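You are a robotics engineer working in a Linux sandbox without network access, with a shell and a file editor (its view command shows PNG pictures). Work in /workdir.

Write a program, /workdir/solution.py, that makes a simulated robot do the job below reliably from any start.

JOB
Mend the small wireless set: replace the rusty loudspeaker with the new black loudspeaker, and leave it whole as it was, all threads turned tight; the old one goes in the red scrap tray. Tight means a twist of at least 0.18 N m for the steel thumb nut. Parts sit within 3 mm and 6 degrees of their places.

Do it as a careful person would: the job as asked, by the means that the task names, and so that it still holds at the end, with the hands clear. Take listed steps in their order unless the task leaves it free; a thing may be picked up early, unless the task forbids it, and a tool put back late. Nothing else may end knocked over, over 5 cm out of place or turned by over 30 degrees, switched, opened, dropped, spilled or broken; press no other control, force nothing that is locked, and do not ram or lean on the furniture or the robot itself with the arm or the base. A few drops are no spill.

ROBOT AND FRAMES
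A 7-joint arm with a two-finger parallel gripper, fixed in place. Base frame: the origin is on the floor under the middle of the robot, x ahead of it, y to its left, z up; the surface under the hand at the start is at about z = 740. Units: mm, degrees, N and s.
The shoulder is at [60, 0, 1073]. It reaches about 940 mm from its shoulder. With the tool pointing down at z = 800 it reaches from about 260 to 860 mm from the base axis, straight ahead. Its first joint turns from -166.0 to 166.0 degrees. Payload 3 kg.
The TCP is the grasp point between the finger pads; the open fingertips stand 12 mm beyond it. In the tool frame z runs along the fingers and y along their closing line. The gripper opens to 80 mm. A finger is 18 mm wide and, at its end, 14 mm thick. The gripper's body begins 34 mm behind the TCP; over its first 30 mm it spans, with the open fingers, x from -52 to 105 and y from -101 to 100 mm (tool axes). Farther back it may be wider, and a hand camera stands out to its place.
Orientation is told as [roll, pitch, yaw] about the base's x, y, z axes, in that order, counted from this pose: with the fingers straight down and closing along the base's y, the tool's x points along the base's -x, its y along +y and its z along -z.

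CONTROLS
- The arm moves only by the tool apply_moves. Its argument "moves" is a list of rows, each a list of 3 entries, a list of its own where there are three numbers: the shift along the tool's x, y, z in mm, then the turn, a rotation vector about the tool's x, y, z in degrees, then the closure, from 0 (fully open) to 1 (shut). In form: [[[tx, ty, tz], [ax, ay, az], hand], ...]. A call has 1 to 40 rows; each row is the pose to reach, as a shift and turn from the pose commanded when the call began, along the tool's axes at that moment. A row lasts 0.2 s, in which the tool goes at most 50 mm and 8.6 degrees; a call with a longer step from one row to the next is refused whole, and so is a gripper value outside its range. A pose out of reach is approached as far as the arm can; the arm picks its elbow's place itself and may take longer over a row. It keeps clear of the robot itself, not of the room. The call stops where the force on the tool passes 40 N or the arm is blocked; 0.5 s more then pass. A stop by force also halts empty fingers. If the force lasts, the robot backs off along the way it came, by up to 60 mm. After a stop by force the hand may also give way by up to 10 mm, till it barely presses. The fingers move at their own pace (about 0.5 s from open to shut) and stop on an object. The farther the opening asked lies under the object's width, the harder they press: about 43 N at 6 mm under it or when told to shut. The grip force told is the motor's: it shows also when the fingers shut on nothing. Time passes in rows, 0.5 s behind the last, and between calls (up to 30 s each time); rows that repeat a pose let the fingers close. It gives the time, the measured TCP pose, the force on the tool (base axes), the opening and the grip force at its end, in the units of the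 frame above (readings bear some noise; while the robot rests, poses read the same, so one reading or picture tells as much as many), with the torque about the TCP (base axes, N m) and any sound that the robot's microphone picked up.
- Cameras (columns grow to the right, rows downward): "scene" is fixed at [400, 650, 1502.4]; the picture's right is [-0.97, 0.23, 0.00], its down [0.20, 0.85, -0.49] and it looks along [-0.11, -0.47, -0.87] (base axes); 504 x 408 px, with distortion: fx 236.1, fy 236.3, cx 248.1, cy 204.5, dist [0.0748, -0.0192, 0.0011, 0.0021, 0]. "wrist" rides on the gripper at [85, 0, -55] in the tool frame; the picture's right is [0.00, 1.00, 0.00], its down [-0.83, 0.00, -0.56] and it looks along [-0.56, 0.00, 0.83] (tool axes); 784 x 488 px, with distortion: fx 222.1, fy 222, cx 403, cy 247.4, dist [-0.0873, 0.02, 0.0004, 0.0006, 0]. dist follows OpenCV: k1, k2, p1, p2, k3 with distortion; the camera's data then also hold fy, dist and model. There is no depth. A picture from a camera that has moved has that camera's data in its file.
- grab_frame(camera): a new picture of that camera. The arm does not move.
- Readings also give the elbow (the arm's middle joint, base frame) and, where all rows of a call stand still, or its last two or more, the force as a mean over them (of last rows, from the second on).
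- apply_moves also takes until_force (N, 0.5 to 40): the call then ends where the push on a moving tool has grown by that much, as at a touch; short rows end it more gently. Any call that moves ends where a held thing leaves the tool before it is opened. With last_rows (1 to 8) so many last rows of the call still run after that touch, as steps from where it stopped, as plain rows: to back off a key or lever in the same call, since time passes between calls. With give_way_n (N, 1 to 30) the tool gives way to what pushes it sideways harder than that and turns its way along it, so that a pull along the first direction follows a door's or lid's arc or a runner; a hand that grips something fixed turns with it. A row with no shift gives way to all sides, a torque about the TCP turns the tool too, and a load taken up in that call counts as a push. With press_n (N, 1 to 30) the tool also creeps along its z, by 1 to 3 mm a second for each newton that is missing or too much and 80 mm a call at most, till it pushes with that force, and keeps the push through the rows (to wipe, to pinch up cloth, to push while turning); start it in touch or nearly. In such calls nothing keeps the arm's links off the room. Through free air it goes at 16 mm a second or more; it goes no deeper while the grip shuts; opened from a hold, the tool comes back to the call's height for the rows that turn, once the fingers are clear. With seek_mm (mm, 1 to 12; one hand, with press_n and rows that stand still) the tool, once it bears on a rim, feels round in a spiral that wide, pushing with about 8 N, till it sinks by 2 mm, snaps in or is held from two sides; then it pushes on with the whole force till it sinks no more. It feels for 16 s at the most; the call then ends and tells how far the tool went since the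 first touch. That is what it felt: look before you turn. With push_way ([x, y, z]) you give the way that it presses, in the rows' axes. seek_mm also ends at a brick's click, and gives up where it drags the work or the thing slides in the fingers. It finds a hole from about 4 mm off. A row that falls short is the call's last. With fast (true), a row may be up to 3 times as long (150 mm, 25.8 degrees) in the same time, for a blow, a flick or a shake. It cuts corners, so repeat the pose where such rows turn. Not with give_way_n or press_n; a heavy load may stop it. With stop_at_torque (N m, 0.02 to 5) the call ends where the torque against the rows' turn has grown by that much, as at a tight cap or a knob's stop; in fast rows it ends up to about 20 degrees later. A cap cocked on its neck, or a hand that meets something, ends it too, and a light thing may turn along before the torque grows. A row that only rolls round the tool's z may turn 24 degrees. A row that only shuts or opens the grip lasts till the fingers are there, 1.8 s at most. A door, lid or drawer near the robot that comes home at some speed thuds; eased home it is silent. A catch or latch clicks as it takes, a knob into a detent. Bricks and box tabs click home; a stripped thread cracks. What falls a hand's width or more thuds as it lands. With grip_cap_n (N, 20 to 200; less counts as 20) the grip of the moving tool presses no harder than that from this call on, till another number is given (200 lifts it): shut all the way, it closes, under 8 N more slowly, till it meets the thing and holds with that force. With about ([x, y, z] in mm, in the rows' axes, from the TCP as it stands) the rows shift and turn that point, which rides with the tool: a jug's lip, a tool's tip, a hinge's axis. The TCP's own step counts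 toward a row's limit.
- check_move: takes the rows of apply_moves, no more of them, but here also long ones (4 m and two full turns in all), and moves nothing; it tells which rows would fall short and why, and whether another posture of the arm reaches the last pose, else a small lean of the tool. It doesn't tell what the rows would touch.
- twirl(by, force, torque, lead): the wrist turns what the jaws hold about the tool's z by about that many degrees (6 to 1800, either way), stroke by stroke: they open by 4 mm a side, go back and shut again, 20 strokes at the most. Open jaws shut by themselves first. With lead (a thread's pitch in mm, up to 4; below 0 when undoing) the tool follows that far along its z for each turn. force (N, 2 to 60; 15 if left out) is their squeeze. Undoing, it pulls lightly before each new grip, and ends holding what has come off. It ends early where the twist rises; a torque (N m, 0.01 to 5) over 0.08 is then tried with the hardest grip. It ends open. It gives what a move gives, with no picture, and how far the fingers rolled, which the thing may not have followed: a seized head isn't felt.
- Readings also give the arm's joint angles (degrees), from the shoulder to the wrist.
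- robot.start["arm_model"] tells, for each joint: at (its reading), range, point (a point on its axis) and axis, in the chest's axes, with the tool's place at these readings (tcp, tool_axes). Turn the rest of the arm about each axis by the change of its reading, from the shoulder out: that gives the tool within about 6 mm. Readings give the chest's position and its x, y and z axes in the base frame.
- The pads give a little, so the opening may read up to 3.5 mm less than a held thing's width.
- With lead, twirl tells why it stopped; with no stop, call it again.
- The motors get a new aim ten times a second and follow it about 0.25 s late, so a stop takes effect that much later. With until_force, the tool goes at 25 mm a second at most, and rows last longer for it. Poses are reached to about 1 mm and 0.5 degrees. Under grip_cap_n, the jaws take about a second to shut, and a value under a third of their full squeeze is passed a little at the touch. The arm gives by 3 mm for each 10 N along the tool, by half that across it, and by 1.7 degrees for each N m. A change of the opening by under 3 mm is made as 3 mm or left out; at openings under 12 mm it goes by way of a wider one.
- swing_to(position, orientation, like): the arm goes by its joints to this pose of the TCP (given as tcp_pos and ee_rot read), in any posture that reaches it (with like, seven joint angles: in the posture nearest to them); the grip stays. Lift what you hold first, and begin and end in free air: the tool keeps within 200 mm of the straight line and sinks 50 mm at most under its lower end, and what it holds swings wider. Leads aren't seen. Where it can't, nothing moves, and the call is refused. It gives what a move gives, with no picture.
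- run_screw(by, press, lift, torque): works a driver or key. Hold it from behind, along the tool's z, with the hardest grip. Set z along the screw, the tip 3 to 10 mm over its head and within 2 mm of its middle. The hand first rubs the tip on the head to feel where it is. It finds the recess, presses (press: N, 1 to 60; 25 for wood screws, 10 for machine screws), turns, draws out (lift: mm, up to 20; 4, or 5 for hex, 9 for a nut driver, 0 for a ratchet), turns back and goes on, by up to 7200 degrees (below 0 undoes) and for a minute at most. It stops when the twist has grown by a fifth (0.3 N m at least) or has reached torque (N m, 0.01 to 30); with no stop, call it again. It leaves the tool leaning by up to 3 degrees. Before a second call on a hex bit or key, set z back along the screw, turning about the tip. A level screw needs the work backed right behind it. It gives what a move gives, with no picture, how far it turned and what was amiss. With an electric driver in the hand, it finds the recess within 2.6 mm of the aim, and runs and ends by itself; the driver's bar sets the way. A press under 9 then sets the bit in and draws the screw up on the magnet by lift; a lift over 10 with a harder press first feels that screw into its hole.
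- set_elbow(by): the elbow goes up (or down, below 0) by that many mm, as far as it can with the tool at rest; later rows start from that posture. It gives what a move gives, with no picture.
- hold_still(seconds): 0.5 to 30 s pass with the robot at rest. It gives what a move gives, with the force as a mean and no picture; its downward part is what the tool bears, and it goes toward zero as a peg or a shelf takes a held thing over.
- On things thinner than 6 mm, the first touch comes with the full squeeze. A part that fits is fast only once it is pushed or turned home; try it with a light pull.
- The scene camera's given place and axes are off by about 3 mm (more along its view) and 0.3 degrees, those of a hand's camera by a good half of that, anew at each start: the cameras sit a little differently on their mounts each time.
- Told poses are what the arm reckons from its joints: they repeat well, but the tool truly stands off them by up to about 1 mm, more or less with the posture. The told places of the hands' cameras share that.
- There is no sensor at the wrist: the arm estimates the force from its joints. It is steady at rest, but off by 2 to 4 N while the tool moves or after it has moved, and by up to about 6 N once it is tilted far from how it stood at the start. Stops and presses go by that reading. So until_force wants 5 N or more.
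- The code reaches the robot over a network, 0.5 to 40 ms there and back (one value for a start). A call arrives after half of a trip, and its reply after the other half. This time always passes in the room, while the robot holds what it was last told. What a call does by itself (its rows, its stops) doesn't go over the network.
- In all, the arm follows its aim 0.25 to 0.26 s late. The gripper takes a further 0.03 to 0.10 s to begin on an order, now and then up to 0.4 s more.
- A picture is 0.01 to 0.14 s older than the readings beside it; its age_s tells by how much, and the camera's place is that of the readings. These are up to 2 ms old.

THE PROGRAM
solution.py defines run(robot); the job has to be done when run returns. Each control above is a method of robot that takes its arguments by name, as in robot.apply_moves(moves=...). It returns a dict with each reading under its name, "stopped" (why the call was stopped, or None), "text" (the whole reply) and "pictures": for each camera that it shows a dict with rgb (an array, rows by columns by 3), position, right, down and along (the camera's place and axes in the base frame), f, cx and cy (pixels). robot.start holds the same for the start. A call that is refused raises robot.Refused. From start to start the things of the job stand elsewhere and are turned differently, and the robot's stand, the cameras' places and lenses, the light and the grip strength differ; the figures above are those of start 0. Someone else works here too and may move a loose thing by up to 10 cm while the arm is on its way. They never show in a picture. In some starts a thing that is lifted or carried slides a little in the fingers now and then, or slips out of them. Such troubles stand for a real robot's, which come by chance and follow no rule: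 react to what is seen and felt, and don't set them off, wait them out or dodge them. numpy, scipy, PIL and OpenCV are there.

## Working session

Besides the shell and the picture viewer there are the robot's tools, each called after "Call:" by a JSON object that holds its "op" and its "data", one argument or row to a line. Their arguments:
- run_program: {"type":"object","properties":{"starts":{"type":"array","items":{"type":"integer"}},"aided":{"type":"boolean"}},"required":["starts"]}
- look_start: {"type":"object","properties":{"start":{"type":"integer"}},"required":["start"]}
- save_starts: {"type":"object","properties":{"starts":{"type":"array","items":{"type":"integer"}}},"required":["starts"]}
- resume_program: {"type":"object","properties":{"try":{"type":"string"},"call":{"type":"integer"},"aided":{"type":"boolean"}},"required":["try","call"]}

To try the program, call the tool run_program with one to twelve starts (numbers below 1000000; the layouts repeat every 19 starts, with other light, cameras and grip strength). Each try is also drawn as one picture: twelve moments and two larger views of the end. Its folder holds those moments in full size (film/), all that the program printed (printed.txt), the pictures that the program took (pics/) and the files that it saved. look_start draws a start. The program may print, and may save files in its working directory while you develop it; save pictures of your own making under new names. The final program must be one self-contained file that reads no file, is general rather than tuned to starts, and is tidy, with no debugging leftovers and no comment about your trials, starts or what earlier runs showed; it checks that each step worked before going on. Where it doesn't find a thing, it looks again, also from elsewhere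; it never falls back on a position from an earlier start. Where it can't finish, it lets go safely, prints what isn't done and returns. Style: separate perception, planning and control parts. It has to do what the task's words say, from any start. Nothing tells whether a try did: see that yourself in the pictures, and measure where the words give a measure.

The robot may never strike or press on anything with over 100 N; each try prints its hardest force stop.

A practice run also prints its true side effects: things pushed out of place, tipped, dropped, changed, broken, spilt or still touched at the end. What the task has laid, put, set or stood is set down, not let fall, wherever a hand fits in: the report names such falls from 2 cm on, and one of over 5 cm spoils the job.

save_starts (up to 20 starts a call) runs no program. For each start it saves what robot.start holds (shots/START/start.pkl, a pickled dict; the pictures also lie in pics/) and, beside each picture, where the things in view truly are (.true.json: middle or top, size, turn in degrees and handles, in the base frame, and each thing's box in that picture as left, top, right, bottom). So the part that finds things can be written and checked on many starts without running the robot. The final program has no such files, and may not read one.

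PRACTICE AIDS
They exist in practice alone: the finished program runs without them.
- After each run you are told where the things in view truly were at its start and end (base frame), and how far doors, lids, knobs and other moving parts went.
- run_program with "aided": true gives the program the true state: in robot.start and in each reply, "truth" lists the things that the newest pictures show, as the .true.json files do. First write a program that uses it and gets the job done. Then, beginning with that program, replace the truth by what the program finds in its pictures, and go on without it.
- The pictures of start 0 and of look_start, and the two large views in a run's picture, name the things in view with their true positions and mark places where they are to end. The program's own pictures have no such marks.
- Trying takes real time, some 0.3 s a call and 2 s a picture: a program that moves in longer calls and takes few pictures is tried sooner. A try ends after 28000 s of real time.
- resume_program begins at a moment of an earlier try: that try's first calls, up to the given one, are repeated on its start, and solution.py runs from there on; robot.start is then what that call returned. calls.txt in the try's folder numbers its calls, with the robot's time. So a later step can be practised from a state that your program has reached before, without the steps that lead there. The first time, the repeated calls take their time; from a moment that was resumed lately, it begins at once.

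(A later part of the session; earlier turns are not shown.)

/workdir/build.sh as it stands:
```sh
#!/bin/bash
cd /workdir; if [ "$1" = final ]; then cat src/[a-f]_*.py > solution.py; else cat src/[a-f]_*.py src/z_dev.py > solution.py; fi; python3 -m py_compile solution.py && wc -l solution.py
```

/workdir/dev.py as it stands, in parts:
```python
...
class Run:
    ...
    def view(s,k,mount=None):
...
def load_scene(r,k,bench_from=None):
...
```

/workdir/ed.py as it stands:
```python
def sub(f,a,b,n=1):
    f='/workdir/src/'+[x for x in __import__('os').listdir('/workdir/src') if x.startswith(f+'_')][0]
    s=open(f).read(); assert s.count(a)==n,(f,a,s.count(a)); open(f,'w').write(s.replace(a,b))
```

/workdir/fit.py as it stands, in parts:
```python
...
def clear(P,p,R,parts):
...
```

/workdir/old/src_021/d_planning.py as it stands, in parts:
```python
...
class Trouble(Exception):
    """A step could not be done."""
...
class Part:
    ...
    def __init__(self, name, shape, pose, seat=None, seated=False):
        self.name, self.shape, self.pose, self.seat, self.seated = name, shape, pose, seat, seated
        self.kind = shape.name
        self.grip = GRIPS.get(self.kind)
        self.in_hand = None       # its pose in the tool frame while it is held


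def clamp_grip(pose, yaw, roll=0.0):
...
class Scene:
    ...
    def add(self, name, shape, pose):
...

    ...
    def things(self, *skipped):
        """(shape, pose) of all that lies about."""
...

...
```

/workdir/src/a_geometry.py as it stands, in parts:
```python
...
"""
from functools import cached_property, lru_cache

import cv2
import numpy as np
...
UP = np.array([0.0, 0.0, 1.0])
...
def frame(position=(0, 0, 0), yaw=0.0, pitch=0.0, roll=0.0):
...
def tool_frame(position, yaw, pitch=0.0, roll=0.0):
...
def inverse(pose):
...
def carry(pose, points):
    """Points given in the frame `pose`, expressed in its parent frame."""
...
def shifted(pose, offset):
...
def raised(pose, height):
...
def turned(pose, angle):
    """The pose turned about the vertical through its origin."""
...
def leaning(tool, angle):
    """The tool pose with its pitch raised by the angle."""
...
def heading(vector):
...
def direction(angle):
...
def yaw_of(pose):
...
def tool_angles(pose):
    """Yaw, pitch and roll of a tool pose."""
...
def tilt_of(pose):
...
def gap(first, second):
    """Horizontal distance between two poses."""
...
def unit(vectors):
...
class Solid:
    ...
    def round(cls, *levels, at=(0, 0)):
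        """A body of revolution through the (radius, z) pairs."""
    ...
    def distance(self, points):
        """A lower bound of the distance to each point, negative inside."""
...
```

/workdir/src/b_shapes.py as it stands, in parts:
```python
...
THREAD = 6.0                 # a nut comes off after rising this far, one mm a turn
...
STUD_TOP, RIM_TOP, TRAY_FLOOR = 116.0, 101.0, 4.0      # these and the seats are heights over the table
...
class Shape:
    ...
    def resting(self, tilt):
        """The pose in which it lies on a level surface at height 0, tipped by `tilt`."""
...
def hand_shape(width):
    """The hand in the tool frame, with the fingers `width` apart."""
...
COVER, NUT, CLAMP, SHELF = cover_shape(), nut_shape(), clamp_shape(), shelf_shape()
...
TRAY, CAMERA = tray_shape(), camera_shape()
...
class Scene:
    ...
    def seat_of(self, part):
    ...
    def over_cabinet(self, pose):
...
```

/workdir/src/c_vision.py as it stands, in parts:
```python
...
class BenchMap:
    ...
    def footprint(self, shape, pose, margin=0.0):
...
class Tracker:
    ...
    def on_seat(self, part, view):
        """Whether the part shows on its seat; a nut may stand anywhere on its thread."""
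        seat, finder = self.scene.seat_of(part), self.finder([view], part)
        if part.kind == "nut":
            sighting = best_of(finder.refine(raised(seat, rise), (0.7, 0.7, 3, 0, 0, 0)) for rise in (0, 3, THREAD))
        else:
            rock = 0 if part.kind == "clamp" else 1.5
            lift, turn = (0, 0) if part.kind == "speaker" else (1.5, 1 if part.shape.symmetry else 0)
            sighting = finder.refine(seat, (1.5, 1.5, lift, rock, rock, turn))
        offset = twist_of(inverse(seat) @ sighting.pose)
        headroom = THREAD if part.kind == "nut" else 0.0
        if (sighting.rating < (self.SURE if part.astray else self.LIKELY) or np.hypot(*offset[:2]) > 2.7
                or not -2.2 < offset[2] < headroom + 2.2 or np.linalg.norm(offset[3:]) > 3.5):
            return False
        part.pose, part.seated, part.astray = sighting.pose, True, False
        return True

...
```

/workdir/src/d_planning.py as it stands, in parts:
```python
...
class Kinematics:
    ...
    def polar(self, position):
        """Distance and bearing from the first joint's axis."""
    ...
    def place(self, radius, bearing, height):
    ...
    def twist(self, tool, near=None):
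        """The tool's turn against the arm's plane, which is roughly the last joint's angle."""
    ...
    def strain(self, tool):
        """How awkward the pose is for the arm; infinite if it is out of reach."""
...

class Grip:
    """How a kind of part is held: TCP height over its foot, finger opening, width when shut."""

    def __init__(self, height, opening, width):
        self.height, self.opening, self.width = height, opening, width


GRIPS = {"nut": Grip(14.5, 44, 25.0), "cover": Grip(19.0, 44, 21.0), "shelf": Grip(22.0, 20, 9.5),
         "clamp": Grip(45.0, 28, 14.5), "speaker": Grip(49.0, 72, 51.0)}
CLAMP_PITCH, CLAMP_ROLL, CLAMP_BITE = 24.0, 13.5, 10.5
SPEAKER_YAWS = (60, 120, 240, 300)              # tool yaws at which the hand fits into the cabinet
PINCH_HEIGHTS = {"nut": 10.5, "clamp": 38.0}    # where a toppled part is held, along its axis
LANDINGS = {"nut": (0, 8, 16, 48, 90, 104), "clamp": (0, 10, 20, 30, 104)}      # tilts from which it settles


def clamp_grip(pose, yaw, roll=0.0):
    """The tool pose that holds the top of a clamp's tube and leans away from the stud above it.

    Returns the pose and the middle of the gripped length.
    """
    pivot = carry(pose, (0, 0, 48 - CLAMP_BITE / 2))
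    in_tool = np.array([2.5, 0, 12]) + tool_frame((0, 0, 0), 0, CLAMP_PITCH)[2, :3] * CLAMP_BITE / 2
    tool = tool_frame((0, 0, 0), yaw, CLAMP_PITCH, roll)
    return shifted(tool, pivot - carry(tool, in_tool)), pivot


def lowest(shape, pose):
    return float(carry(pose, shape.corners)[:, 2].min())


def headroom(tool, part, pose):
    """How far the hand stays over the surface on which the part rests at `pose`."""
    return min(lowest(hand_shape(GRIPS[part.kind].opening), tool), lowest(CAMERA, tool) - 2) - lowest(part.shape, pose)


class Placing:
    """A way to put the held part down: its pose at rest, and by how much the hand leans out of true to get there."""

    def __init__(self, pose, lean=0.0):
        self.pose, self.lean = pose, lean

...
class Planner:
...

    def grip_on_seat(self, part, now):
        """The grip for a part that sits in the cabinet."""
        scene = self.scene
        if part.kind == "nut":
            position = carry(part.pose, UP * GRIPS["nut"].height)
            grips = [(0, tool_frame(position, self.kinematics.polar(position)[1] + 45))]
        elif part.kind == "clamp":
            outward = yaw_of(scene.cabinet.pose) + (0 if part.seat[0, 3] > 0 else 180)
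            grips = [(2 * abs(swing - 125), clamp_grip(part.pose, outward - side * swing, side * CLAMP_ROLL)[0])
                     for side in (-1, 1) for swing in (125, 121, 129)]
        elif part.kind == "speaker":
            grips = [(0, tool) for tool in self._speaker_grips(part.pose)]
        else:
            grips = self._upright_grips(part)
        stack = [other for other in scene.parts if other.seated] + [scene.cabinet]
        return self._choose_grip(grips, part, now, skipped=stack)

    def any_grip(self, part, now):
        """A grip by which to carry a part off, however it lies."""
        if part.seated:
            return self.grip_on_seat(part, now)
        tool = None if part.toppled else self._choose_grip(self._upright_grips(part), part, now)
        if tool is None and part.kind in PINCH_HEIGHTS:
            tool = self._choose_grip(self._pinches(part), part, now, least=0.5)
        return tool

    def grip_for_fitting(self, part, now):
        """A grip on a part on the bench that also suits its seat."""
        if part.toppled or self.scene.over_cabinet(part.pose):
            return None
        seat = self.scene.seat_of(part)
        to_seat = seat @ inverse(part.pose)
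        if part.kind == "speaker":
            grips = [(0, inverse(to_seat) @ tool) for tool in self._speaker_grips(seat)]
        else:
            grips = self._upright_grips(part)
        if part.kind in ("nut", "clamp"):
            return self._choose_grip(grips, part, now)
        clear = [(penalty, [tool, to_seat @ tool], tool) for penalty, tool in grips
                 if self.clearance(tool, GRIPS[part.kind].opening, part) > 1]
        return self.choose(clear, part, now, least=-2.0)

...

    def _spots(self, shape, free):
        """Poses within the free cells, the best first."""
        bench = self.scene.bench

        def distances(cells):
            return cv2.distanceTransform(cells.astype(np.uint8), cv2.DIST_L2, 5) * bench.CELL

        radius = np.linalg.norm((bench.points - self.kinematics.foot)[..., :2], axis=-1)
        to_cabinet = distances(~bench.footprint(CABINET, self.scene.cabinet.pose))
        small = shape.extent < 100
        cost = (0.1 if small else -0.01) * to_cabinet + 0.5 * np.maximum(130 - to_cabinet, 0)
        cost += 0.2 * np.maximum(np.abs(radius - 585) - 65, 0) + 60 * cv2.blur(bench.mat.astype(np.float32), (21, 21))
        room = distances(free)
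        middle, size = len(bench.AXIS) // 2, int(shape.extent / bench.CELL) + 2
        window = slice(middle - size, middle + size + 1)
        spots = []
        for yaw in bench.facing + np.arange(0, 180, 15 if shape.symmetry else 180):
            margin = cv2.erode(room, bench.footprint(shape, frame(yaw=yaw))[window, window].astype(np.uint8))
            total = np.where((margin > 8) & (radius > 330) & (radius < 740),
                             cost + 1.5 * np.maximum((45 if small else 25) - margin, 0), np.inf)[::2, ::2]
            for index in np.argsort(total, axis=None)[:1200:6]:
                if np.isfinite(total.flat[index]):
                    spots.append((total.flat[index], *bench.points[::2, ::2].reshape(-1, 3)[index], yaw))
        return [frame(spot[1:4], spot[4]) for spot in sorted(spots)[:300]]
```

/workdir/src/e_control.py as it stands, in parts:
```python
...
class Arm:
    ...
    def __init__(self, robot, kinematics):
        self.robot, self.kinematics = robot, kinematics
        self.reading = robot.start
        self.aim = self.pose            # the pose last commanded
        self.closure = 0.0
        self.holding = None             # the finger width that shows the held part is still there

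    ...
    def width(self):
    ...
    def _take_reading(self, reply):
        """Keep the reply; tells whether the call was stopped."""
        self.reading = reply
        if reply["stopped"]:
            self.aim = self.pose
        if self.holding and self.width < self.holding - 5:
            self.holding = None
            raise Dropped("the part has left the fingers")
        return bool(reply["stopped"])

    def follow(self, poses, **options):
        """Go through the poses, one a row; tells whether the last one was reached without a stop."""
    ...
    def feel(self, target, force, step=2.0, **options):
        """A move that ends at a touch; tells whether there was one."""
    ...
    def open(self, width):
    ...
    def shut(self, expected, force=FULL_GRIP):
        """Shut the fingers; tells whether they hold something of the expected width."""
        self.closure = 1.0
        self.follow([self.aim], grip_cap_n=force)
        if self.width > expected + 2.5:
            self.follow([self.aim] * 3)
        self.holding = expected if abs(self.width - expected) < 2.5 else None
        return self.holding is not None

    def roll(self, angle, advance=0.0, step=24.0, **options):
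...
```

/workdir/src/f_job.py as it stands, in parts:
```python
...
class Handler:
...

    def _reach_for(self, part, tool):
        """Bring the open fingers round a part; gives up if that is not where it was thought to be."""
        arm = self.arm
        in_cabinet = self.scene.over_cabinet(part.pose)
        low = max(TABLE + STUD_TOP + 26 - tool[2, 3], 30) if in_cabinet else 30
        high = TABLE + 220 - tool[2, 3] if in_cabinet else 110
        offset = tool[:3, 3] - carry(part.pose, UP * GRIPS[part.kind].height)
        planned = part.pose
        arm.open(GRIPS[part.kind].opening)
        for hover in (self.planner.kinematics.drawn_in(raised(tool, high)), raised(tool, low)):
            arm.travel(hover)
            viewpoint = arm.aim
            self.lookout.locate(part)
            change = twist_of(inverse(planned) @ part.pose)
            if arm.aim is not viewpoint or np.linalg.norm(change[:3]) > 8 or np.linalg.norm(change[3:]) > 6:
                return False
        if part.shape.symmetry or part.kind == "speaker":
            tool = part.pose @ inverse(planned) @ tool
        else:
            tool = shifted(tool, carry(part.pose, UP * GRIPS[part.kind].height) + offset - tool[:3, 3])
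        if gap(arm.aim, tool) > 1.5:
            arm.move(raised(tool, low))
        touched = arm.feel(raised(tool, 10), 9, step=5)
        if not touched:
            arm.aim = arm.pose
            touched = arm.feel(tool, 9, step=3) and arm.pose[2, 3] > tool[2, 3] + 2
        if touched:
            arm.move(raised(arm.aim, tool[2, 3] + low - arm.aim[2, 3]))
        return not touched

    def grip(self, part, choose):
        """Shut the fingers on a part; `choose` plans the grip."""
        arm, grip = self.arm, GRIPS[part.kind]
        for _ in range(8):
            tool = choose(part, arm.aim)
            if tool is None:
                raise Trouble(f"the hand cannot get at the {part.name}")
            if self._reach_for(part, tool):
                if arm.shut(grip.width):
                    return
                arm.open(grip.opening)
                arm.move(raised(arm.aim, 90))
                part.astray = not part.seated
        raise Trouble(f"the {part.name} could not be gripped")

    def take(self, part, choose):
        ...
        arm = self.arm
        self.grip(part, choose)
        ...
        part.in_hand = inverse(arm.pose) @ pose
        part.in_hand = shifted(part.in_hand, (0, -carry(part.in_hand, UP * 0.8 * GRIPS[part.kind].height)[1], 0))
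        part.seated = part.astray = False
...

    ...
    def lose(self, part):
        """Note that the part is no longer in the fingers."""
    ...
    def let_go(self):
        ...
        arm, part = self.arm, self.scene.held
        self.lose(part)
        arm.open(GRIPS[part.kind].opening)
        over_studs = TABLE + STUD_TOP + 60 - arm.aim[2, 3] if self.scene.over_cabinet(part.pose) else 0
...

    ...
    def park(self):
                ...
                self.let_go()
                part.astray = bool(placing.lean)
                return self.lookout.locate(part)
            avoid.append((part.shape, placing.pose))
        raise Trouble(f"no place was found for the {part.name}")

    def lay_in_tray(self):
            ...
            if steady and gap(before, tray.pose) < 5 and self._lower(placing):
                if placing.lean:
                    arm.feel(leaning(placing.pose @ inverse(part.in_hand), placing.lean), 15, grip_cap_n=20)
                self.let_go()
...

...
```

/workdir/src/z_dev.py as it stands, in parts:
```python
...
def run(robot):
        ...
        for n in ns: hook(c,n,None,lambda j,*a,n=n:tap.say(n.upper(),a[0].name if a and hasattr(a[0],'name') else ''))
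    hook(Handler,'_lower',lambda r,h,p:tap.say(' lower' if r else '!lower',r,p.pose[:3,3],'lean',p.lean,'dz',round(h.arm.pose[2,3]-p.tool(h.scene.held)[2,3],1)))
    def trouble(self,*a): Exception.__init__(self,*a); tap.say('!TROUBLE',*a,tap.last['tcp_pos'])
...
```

```bash
cd /workdir && cat > e5.py <<'EOF'
from ed import sub
s=open('src/d_planning.py').read()
a=s.index('class Grip:'); b=s.index('    def _spots(self')
s=s[:a]+'''class Grip:
    """How a kind of part is held: TCP height over its foot, finger opening, width when shut (None if unknown)."""

    def __init__(self, height, opening, width):
        self.height, self.opening, self.width = height, opening, width


GRIPS = {"nut": Grip(14.5, 44, 25.0), "cover": Grip(19.0, 44, 21.0), "shelf": Grip(22.0, 20, 9.5),
         "clamp": Grip(45.0, 28, 14.5), "speaker": Grip(49.0, 72, 51.0)}
GRABS = {"nut": Grip(8.0, 44, None), "clamp": Grip(20.0, 74, None)}     # for a part that lies any way round
CLAMP_PITCH, CLAMP_ROLL, CLAMP_BITE = 24.0, 13.5, 10.5
SPEAKER_YAWS = (60, 120, 240, 300)                  # tool yaws at which the hand fits into the cabinet
BARRELS = {"nut": (6, 9, 15), "clamp": (20, 38, 48)}    # start, best place and end of what can be pinched, along the axis
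LANDINGS = {"nut": (0, 8, 16, 24, 48, 60, 90, 98, 106), "clamp": (0, 10, 20, 30)}   # tilts from which it settles well


def clamp_grip(pose, yaw, roll=0.0):
    """The tool pose that holds the top of a clamp's tube and leans away from the stud above it.

    Returns the pose and the middle of the gripped length.
    """
    pivot = carry(pose, (0, 0, 48 - CLAMP_BITE / 2))
    in_tool = np.array([2.5, 0, 12]) + tool_frame((0, 0, 0), 0, CLAMP_PITCH)[2, :3] * CLAMP_BITE / 2
    tool = tool_frame((0, 0, 0), yaw, CLAMP_PITCH, roll)
    return shifted(tool, pivot - carry(tool, in_tool)), pivot


def lowest(shape, pose):
    return float(carry(pose, shape.corners)[:, 2].min())


def headroom(tool, shape, pose):
    """How far the hand stays over the surface on which the shape rests at `pose`."""
    return min(lowest(hand_shape(44), tool), lowest(CAMERA, tool) - 2) - lowest(shape, pose)


def leant(in_hand, angle):
    """The attitude of a held part when the hand leans by the angle from where it holds the part upright."""
    return leaning(inverse(in_hand), angle) @ in_hand


class Grasp:
    """Where and how to shut the fingers on a part."""

    def __init__(self, tool, grip):
        self.tool, self.grip = tool, grip


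class Placing:
    """Where to put the held part down, and in which attitude it gets there."""

    def __init__(self, spot, attitude):
        self.spot, self.attitude = spot, attitude
        self.upright = tilt_of(attitude) < 1

    def tool(self, part):
        """The tool's pose when the part first touches."""
        pose = self.spot @ self.attitude
        return raised(pose, self.spot[2, 3] - lowest(part.shape, pose)) @ inverse(part.in_hand)


class Planner:
    """Chooses grasps and places.  Its methods return None where there is no way."""

    def __init__(self, scene, kinematics):
        self.scene, self.kinematics = scene, kinematics

    def clearance(self, tool, opening, *skipped):
        """The room between the hand and everything else but the table."""
        clouds = [carry(pose, shape.cloud) for shape, pose in self.scene.things(*skipped)
                  if gap(pose, tool) < shape.extent + 150 + 250 * np.hypot(*tool[:2, 2])]
        points = carry(inverse(tool), np.vstack(clouds + [self.scene.bench.clutter]))
        points = points[(np.abs(points[:, :2]).max(axis=1) < 140) & (np.abs(points[:, 2] + 130) < 175)]
        if not len(points):
            return 30.0
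        return min(30.0, hand_shape(opening).distance(points).min(), CAMERA.distance(points).min())

    def choose(self, options, opening, now, skipped=(), least=1.0):
        """The best choice among (penalty, tool poses, choice) options whose poses are in reach and clear."""
        kinematics = self.kinematics
        best, cheapest = None, np.inf
        for penalty, tools, choice in sorted(options, key=lambda option: option[0]):
            if penalty >= cheapest:
                break
            twists = np.array([kinematics.twist(tool) for tool in (now, *tools)])
            cost = penalty + 0.1 * np.maximum(np.abs(twists[1:] + 45) - 110, 0).sum() + 0.02 * np.abs(np.diff(twists)).sum()
            if cost >= cheapest:
                continue
            room = min(self.clearance(tool, opening, *skipped) for tool in tools)
            cost += 20 - min(room, 20)
            if room >= least and cost < cheapest:
                cost += max(kinematics.strain(raised(tool, lift)) for tool in tools for lift in (0, 90))
                if cost < cheapest:
                    best, cheapest = choice, cost
        return best

    def _choose_grasp(self, tools, grip, now, skipped, least=1.0):
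        options = [(penalty, [tool], Grasp(tool, grip)) for penalty, tool in tools]
        return self.choose(options, grip.opening, now, skipped, least)

    # ---- grasps: each helper gives (penalty, tool pose) pairs -----------------

    def _from_above(self, part):
        """The usual ways to hold a part."""
        if part.kind == "clamp":
            return [(0, clamp_grip(part.pose, yaw)[0]) for yaw in self._yaws()]
        if part.kind == "shelf":
            turns = [(0, 0), (0, 180)]
        elif part.kind == "cover":
            turns = [(0.5 * abs(off), side + off) for side in (90, 270) for off in (0, -20, 20, -45, 45)]
        else:
            turns = [(0, yaw - yaw_of(part.pose)) for yaw in self._yaws()]
        return [(penalty, part.pose @ tool_frame(UP * GRIPS[part.kind].height, turn)) for penalty, turn in turns]

    def _yaws(self, step=15):
        return yaw_of(self.scene.cabinet.pose) + np.arange(0, 360, step)

    def _into_cabinet(self, speaker_pose):
        position = carry(speaker_pose, UP * GRIPS["speaker"].height)
        return [(0, tool_frame(position, yaw_of(self.scene.cabinet.pose) + turn, 2.0)) for turn in SPEAKER_YAWS]

    def _pinches(self, part):
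        """Holds across a small part's axis; best are those that let it be set down most nearly upright."""
        start, best, end = BARRELS[part.kind]
        barrel = np.arange(start + 0.25, end, 0.5)[:, None] * UP
        way = heading(part.pose[:3, 2])
        yaws = (way, way + 180) if 10 < tilt_of(part.pose) < 170 else self._yaws(45)
        for yaw, pitch, across, along in product(yaws, range(-32, 57, 4), (-5, -2.5, 0, 2.5, 5), (1, 4, 6, 8, 9.5)):
            tool = tool_frame(carry(part.pose, UP * best), yaw, pitch) @ frame((-across, 0, -along))
            in_hand = inverse(tool) @ part.pose
            bite = 0.5 * np.all(np.abs(carry(in_hand, barrel)[:, ::2] - (0, 3)) < 9, axis=1).sum()
            if bite >= 4.5 and headroom(tool, part.shape, part.pose) > 1.0:
                attitude = self._righted(part.shape, in_hand, 2.0)
                if attitude is not None:
                    yield tilt_of(attitude) + 3 * max(12 - bite, 0) + abs(across) + 0.05 * abs(pitch), tool

    def _grabs(self, part):
        """Holds by which a small part that lies awkwardly can be taken to a better place."""
        middle = carry(part.pose, UP * GRABS[part.kind].height)
        for yaw, pitch, offset in product(self._yaws(), range(-24, 49, 8), (0, -5, 5)):
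            tool = tool_frame(middle + offset * direction(yaw), yaw, pitch) @ frame((0, 0, -4))
            lift = max(2 - headroom(tool, part.shape, part.pose), 0)
            if lift < 8:
                yield 0.3 * abs(pitch) + abs(offset) + lift, raised(tool, lift)

    @staticmethod
    def _righted(shape, in_hand, room):
        """The most nearly upright attitude in which the hand can set a part down without touching the bench."""
        axis = in_hand[:3, 2]
        side = 1 if axis[0] > 0 else -1         # the way the hand is pitched when the part is upright
        for tilt in LANDINGS.get(shape.name, (0,)):
            for attitude in (leant(in_hand, -side * tilt), leant(in_hand, side * tilt)):
                tool = attitude @ inverse(in_hand)
                if tool[2, 2] < -0.4 and headroom(tool, shape, attitude) > room:
                    return attitude
        return None

    def grasp_on_seat(self, part, now):
        """The grasp for a part that sits in the cabinet."""
        scene = self.scene
        if part.kind == "nut":
            position = carry(part.pose, UP * GRIPS["nut"].height)
            tools = [(0, tool_frame(position, self.kinematics.polar(position)[1] + 45))]
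        elif part.kind == "clamp":
            outward = yaw_of(scene.cabinet.pose) + (0 if part.seat[0, 3] > 0 else 180)
            tools = [(2 * abs(swing - 125), clamp_grip(part.pose, outward - side * swing, side * CLAMP_ROLL)[0])
                     for side in (-1, 1) for swing in (125, 121, 129)]
        elif part.kind == "speaker":
            tools = self._into_cabinet(part.pose)
        else:
            tools = self._from_above(part)
        stack = [other for other in scene.parts if other.seated] + [scene.cabinet]
        return self._choose_grasp(tools, GRIPS[part.kind], now, stack)

    def any_grasp(self, part, now):
        """A grasp by which to carry a part off, however it lies."""
        if part.seated:
            return self.grasp_on_seat(part, now)
        grip = GRIPS[part.kind]
        grasp = None if part.toppled else self._choose_grasp(self._from_above(part), grip, now, [part])
        if part.kind in GRABS:
            grasp = (grasp or self._choose_grasp(self._pinches(part), grip, now, [part], 0.5)
                     or self._choose_grasp(self._grabs(part), GRABS[part.kind], now, [part], 0.5))
        return grasp

    def grasp_for_fitting(self, part, now):
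        """A grasp on a part on the bench that also suits its seat."""
        if part.toppled or self.scene.over_cabinet(part.pose):
            return None
        grip, seat = GRIPS[part.kind], self.scene.seat_of(part)
        if part.kind in GRABS:
            return self._choose_grasp(self._from_above(part), grip, now, [part])
        to_seat = seat @ inverse(part.pose)
        if part.kind == "speaker":
            tools = [(penalty, inverse(to_seat) @ tool) for penalty, tool in self._into_cabinet(seat)]
        else:
            tools = self._from_above(part)
        options = [(penalty, [tool, to_seat @ tool], Grasp(tool, grip)) for penalty, tool in tools
                   if self.clearance(tool, grip.opening, part) > 1]
        return self.choose(options, grip.opening, now, [part], least=-2.0)

    # ---- places -------------------------------------------------------------

    def way_to_seat(self, part, now):
        """By how much the held part is to be turned on its seat, and how near to the seat the hand can bring it."""
        seat = self.scene.seat_of(part)
        small = part.kind in GRABS
        for height in range(0, 40 if small else 10, 2):
            options = [(0, [raised(turned(seat, turn), height) @ inverse(part.in_hand)], (turn, height))
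                       for turn in (range(0, 360, 5) if small else (0,))]
            choice = self.choose(options, part.grip.opening, now, least=1.0 if small else -2.0)
            if choice:
                return choice
        return None

    def place_in_tray(self, part, now):
        """Where the tray is far off, the hand leans outward to reach it."""
        tray = self.scene.tray.pose
        outward = self.kinematics.polar(tray[:3, 3])[1]
        held_yaw = tool_angles(inverse(part.in_hand))[0]
        ways = [(turn, 0, shift) for turn in range(0, 360, 15) for shift in (0, 8)]
        ways += [way for lean in range(6, 37, 3) for way in ((0, -lean, 8), (180, lean, 8))]
        options = []
        for turn, lean, shift in ways:
            spot = frame(tray[:3, 3] + UP * TRAY_FLOOR - direction(outward) * shift, outward + turn - held_yaw)
            placing = Placing(spot, leant(part.in_hand, lean))
            options.append((abs(lean) + 0.3 * shift, [spot @ placing.attitude @ inverse(part.in_hand)], placing))
        return self.choose(options, part.grip.opening, now)

    def parking_place(self, part, now, avoid=()):
        """A place on bare bench for the held part that leaves room for the larger parts still to come.

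        A part that cannot be set upright yet is left with the hand turned sideways,
        where the wrist is freest to pitch for the next try.
        """
        scene, bench = self.scene, self.scene.bench
        attitude = self._righted(part.shape, part.in_hand, 0.5) if part.grip.width else None
        if attitude is None:
            attitude = shifted(part.pose, -part.pose[:3, 3])
        free = bench.bare.copy()
        for shape, pose in [*scene.things(), *avoid]:
            free &= ~bench.footprint(shape, pose, 15)
        if scene.cover.seated:
            for shape in (COVER, SHELF):
                if shape.extent > part.shape.extent:
                    for pose in self._spots(shape, free)[:1]:
                        free &= ~bench.footprint(shape, pose, 10)
        spots = self._spots(part.shape, free, part.seat if part.kind == "clamp" else None, tilt_of(attitude) > 1)
        for least, spot in product((12.0, 4.0), spots):
            options = []
            for turn in range(0, 360, 180 if part.shape.symmetry else 15):
                placing = Placing(turned(spot, turn), attitude)
                tool = placing.tool(part)
                options.append((0 if placing.upright else 0.2 * abs(self.kinematics.twist(tool) + 90), [tool], placing))
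            placing = self.choose(options, part.grip.opening, now, least=least)
            if placing:
                return placing
        return None

'''+s[b:]
open('src/d_planning.py','w').write(s)
sub('d','''    def _spots(self, shape, free):
        """Poses within the free cells, the best first."""
''','''    def _spots(self, shape, free, seat=None, roomy=False):
        """Poses within the free cells, the best first; the way from the seat is not to lead far over the cabinet."""
''')
sub('d','''        room = distances(free)
''','''        if seat is not None:
            ways = unit(carry(inverse(self.scene.cabinet.pose @ seat), bench.points)[..., :2])
            cost += 0.5 * (((115, 80) - np.sign(ways) * seat[:2, 3]) / (np.abs(ways) + 1e-6)).min(axis=-1)
        room, wanted = distances(free), 110 if roomy else 45 if small else 25
''')
sub('d',"np.maximum((45 if small else 25) - margin, 0)","np.maximum(wanted - margin, 0)")
sub('a',"from functools import cached_property, lru_cache\n","from functools import cached_property, lru_cache\nfrom itertools import product\n")
sub('b','''        self.in_hand = None       # its pose in the tool frame while it is held
''','''        self.in_hand = None       # its pose in the tool frame while it is held
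        self.grip = None          # how it was last taken
''')
sub('e','''        """Shut the fingers; tells whether they hold something of the expected width."""
        self.closure = 1.0
        self.follow([self.aim], grip_cap_n=force)
        if self.width > expected + 2.5:
            self.follow([self.aim] * 3)
        self.holding = expected if abs(self.width - expected) < 2.5 else None
        return self.holding is not None
''','''        """Shut the fingers; tells whether they hold something of the expected width, or anything if that is None."""
        self.closure = 1.0
        self.follow([self.aim], grip_cap_n=force)
        if expected is None or self.width > expected + 2.5:
            self.follow([self.aim] * 3)
        if expected is None:
            self.holding = 4.0 if self.width > 4 else None
        else:
            self.holding = expected - 5 if abs(self.width - expected) < 2.5 else None
        return self.holding is not None
''')
sub('e',"if self.holding and self.width < self.holding - 5:","if self.holding and self.width < self.holding:")
sub('e',"# the finger width that shows the held part is still there","# the least finger width at which the held part is still there")
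sub('f','''    def _reach_for(self, part, tool):''','''    def _reach_for(self, part, grasp):''')
sub('f','''        arm = self.arm
        in_cabinet = self.scene.over_cabinet(part.pose)''','''        arm, tool, grip = self.arm, grasp.tool, grasp.grip
        in_cabinet = self.scene.over_cabinet(part.pose)''')
sub('f','''        offset = tool[:3, 3] - carry(part.pose, UP * GRIPS[part.kind].height)
        planned = part.pose
        arm.open(GRIPS[part.kind].opening)
''','''        planned = part.pose
        arm.open(grip.opening)
''')
sub('f','''            tool = shifted(tool, carry(part.pose, UP * GRIPS[part.kind].height) + offset - tool[:3, 3])
''','''            tool = shifted(tool, carry(part.pose, UP * grip.height) - carry(planned, UP * grip.height))
''')
sub('f','''        """Shut the fingers on a part; `choose` plans the grip."""
        arm, grip = self.arm, GRIPS[part.kind]
        for _ in range(8):
            tool = choose(part, arm.aim)
            if tool is None:
                raise Trouble(f"the hand cannot get at the {part.name}")
            if self._reach_for(part, tool):
                if arm.shut(grip.width):
                    return
                arm.open(grip.opening)
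''','''        """Shut the fingers on a part; `choose` plans the grasp."""
        arm = self.arm
        for _ in range(8):
            grasp = choose(part, arm.aim)
            if grasp is None:
                raise Trouble(f"the hand cannot get at the {part.name}")
            part.grip = grasp.grip
            if self._reach_for(part, grasp):
                if arm.shut(part.grip.width):
                    return
                arm.open(part.grip.opening)
''')
sub('f',"UP * 0.8 * GRIPS[part.kind].height)[1], 0))","UP * 0.8 * part.grip.height)[1], 0))")
sub('f','''        self.lose(part)
        arm.open(GRIPS[part.kind].opening)''','''        self.lose(part)
        arm.open(part.grip.opening)''')
sub('f',"part.astray = bool(placing.lean)","part.astray = not placing.upright")
sub('f',"avoid.append((part.shape, placing.pose))","avoid.append((part.shape, placing.spot))")
sub('f','''                if placing.lean:
                    arm.feel(leaning(placing.pose @ inverse(part.in_hand), placing.lean), 15, grip_cap_n=20)''','''                if not placing.upright:
                    arm.feel(placing.spot @ placing.attitude @ inverse(part.in_hand), 15, grip_cap_n=20)''')
sub('z',"r,p.pose[:3,3],'lean',p.lean,","r,p.spot[:3,3],'tilt',round(tilt_of(p.attitude)),")
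sub('c','''or not -2.2 < offset[2] < headroom + 2.2 or np.linalg.norm(offset[3:]) > 3.5):''','''or not -2.5 < offset[2] < travel + 2.5 or np.linalg.norm(offset[3:]) > rocks):''')
sub('c','''        headroom = THREAD if part.kind == "nut" else 0.0
''','''        travel = THREAD if part.kind == "nut" else 0.0
        rocks = 5.5 if part.kind == "shelf" else 2.5
''')
EOF
python3 e5.py && sed -i 's/grip_on_seat/grasp_on_seat/g; s/any_grip/any_grasp/g; s/grip_for_fitting/grasp_for_fitting/g' src/*.py tests/*.py && ./build.sh && cat > t1.py <<'EOF'
from dev import *
r=Run(24,14); sc,tr,pl=load_scene(r,12)
now=r.view(12).tool; C=sc.cabinet.pose
def settle(shape,t):
    if shape is CLAMP: return 0 if t<45 else 104
    return 0 if t<39 else 48 if t<76 else 90 if t<114 else 180
for shape in (NUT,CLAMP):
  for where,pos in (('free',(520,250,740)),('front',carry(C,(20,-115,0))),('side',carry(C,(150,0,0))),('back',carry(C,(20,120,0))),('cover',carry(C,(45,22,100)))):
    if where=='cover' and shape is CLAMP: continue
    for tilt in shape.tilts:
        out=[]; t0=time.time()
        for yaw in ((0,100,230) if tilt%180 else (0,)):
            p=sc.add('x',shape,frame(pos,yaw)@shape.resting(tilt)); p.seat=frame((72,0,14)); seq=''
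            if tilt%180: p.pose=shifted(p.pose,(np.array(pos)-carry(p.pose,UP*GRABS[p.kind].height))*(1,1,0))
            for step in range(5):
                if pl.grasp_for_fitting(p,now): seq+='ok'; break
                g=pl.any_grasp(p,now)
                if g is None: seq+='NOGRIP'; break
                p.grip=g.grip; p.in_hand=inverse(g.tool)@p.pose; q=pl.parking_place(p,g.tool)
                if q is None: seq+='NOPLACE'; break
                P=q.tool(p)@p.in_hand; t=tilt_of(P); seq+=f"{'G' if g.grip.width is None else 'P'}{tool_angles(g.tool)[1]:.0f}>{tool_angles(q.tool(p))[1]:.0f}={t:.0f} "
                p.in_hand=None; p.pose=frame((*P[:2,3],740),heading(P[:3,2]))@shape.resting(settle(shape,t))
            out.append(seq); sc.parts.pop()
        print(shape.name,where,tilt,' | '.join(out),f'{time.time()-t0:.0f}s',flush=True)
EOF
python3 t1.py
```

```text
2197 solution.py
nut free 0 ok 0s
nut free 48 P-16>32=0 ok | P16>-32=0 ok | P-16>32=0 ok 2s
nut free 90 P-32>50=8 ok | P48>-34=8 ok | P-32>50=8 ok 3s
nut free 180 P52>-30=98 P32>-34=24 ok 2s
nut front 0 P-32>-32=0 ok 13s
nut front 48 P28>52=24 ok | G40>40=48 P16>-32=0 ok | G40>40=48 P-16>32=0 ok 23s
nut front 90 P24>54=60 P16>-32=0 ok | G40>40=90 P40>-34=16 ok | G40>40=90 P-32>50=8 ok 27s
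nut front 180 P52>-30=98 P32>-34=24 ok 3s
nut side 0 P-24>-24=0 ok 13s
nut side 48 G-24>-24=48 P-16>32=0 ok | P28>52=24 ok | G-24>-24=48 P-16>32=0 ok 25s
nut side 90 G-24>-24=90 P-24>50=16 ok | P24>54=60 P16>-32=0 ok | G-24>-24=90 P-32>50=8 ok 27s
nut side 180 P-28>46=106 P-24>50=16 ok 3s
nut back 0 NOGRIP 16s
nut back 48 NOGRIP | NOGRIP | NOGRIP 26s
nut back 90 NOGRIP | NOGRIP | NOGRIP 30s
nut back 180 NOGRIP 5s
nut cover 0 P0>0=0 ok 1s
nut cover 48 P12>-36=0 ok | P16>-32=0 ok | P-28>20=0 ok 5s
nut cover 90 P-28>54=8 ok | P48>-34=8 ok | P-32>50=8 ok 3s
nut cover 180 P52>-30=98 P32>-34=24 ok 2s
clamp free 0 ok 0s
clamp free 104 P-28>66=10 ok | P44>-50=10 ok | P-28>66=10 ok 2s
clamp front 0 ok 0s
clamp front 104 G40>40=104 P-28>66=10 ok | G40>40=104 P-20>64=20 ok | P52>-42=10 ok 12s
clamp side 0 ok 0s
clamp side 104 G-24>-24=104 P-20>64=20 ok | G-24>-24=104 P20>-54=30 ok | G-24>-24=104 P-28>66=10 ok 19s
clamp back 0 P8>8=0 ok 28s
clamp back 104 NOGRIP | NOGRIP | NOGRIP 18s
```

```bash
cd /workdir && ./build.sh && wc -l solution.py src/* && ls runs | tail -20
```

```text
2197 solution.py
  2197 solution.py
   157 src/a_geometry.py
   312 src/b_shapes.py
   569 src/c_vision.py
   368 src/d_planning.py
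   166 src/e_control.py
   548 src/f_job.py
    77 src/z_dev.py
  4394 total
021_start7
022_start0
022_start14
022_start7
023_start0
023_start14
023_start3
023_start7
024_start0
024_start14
024_start3
024_start7
025_start14
025_start7
026_start21
026_start43
026_start7
027_start21
027_start48
027_start7
```

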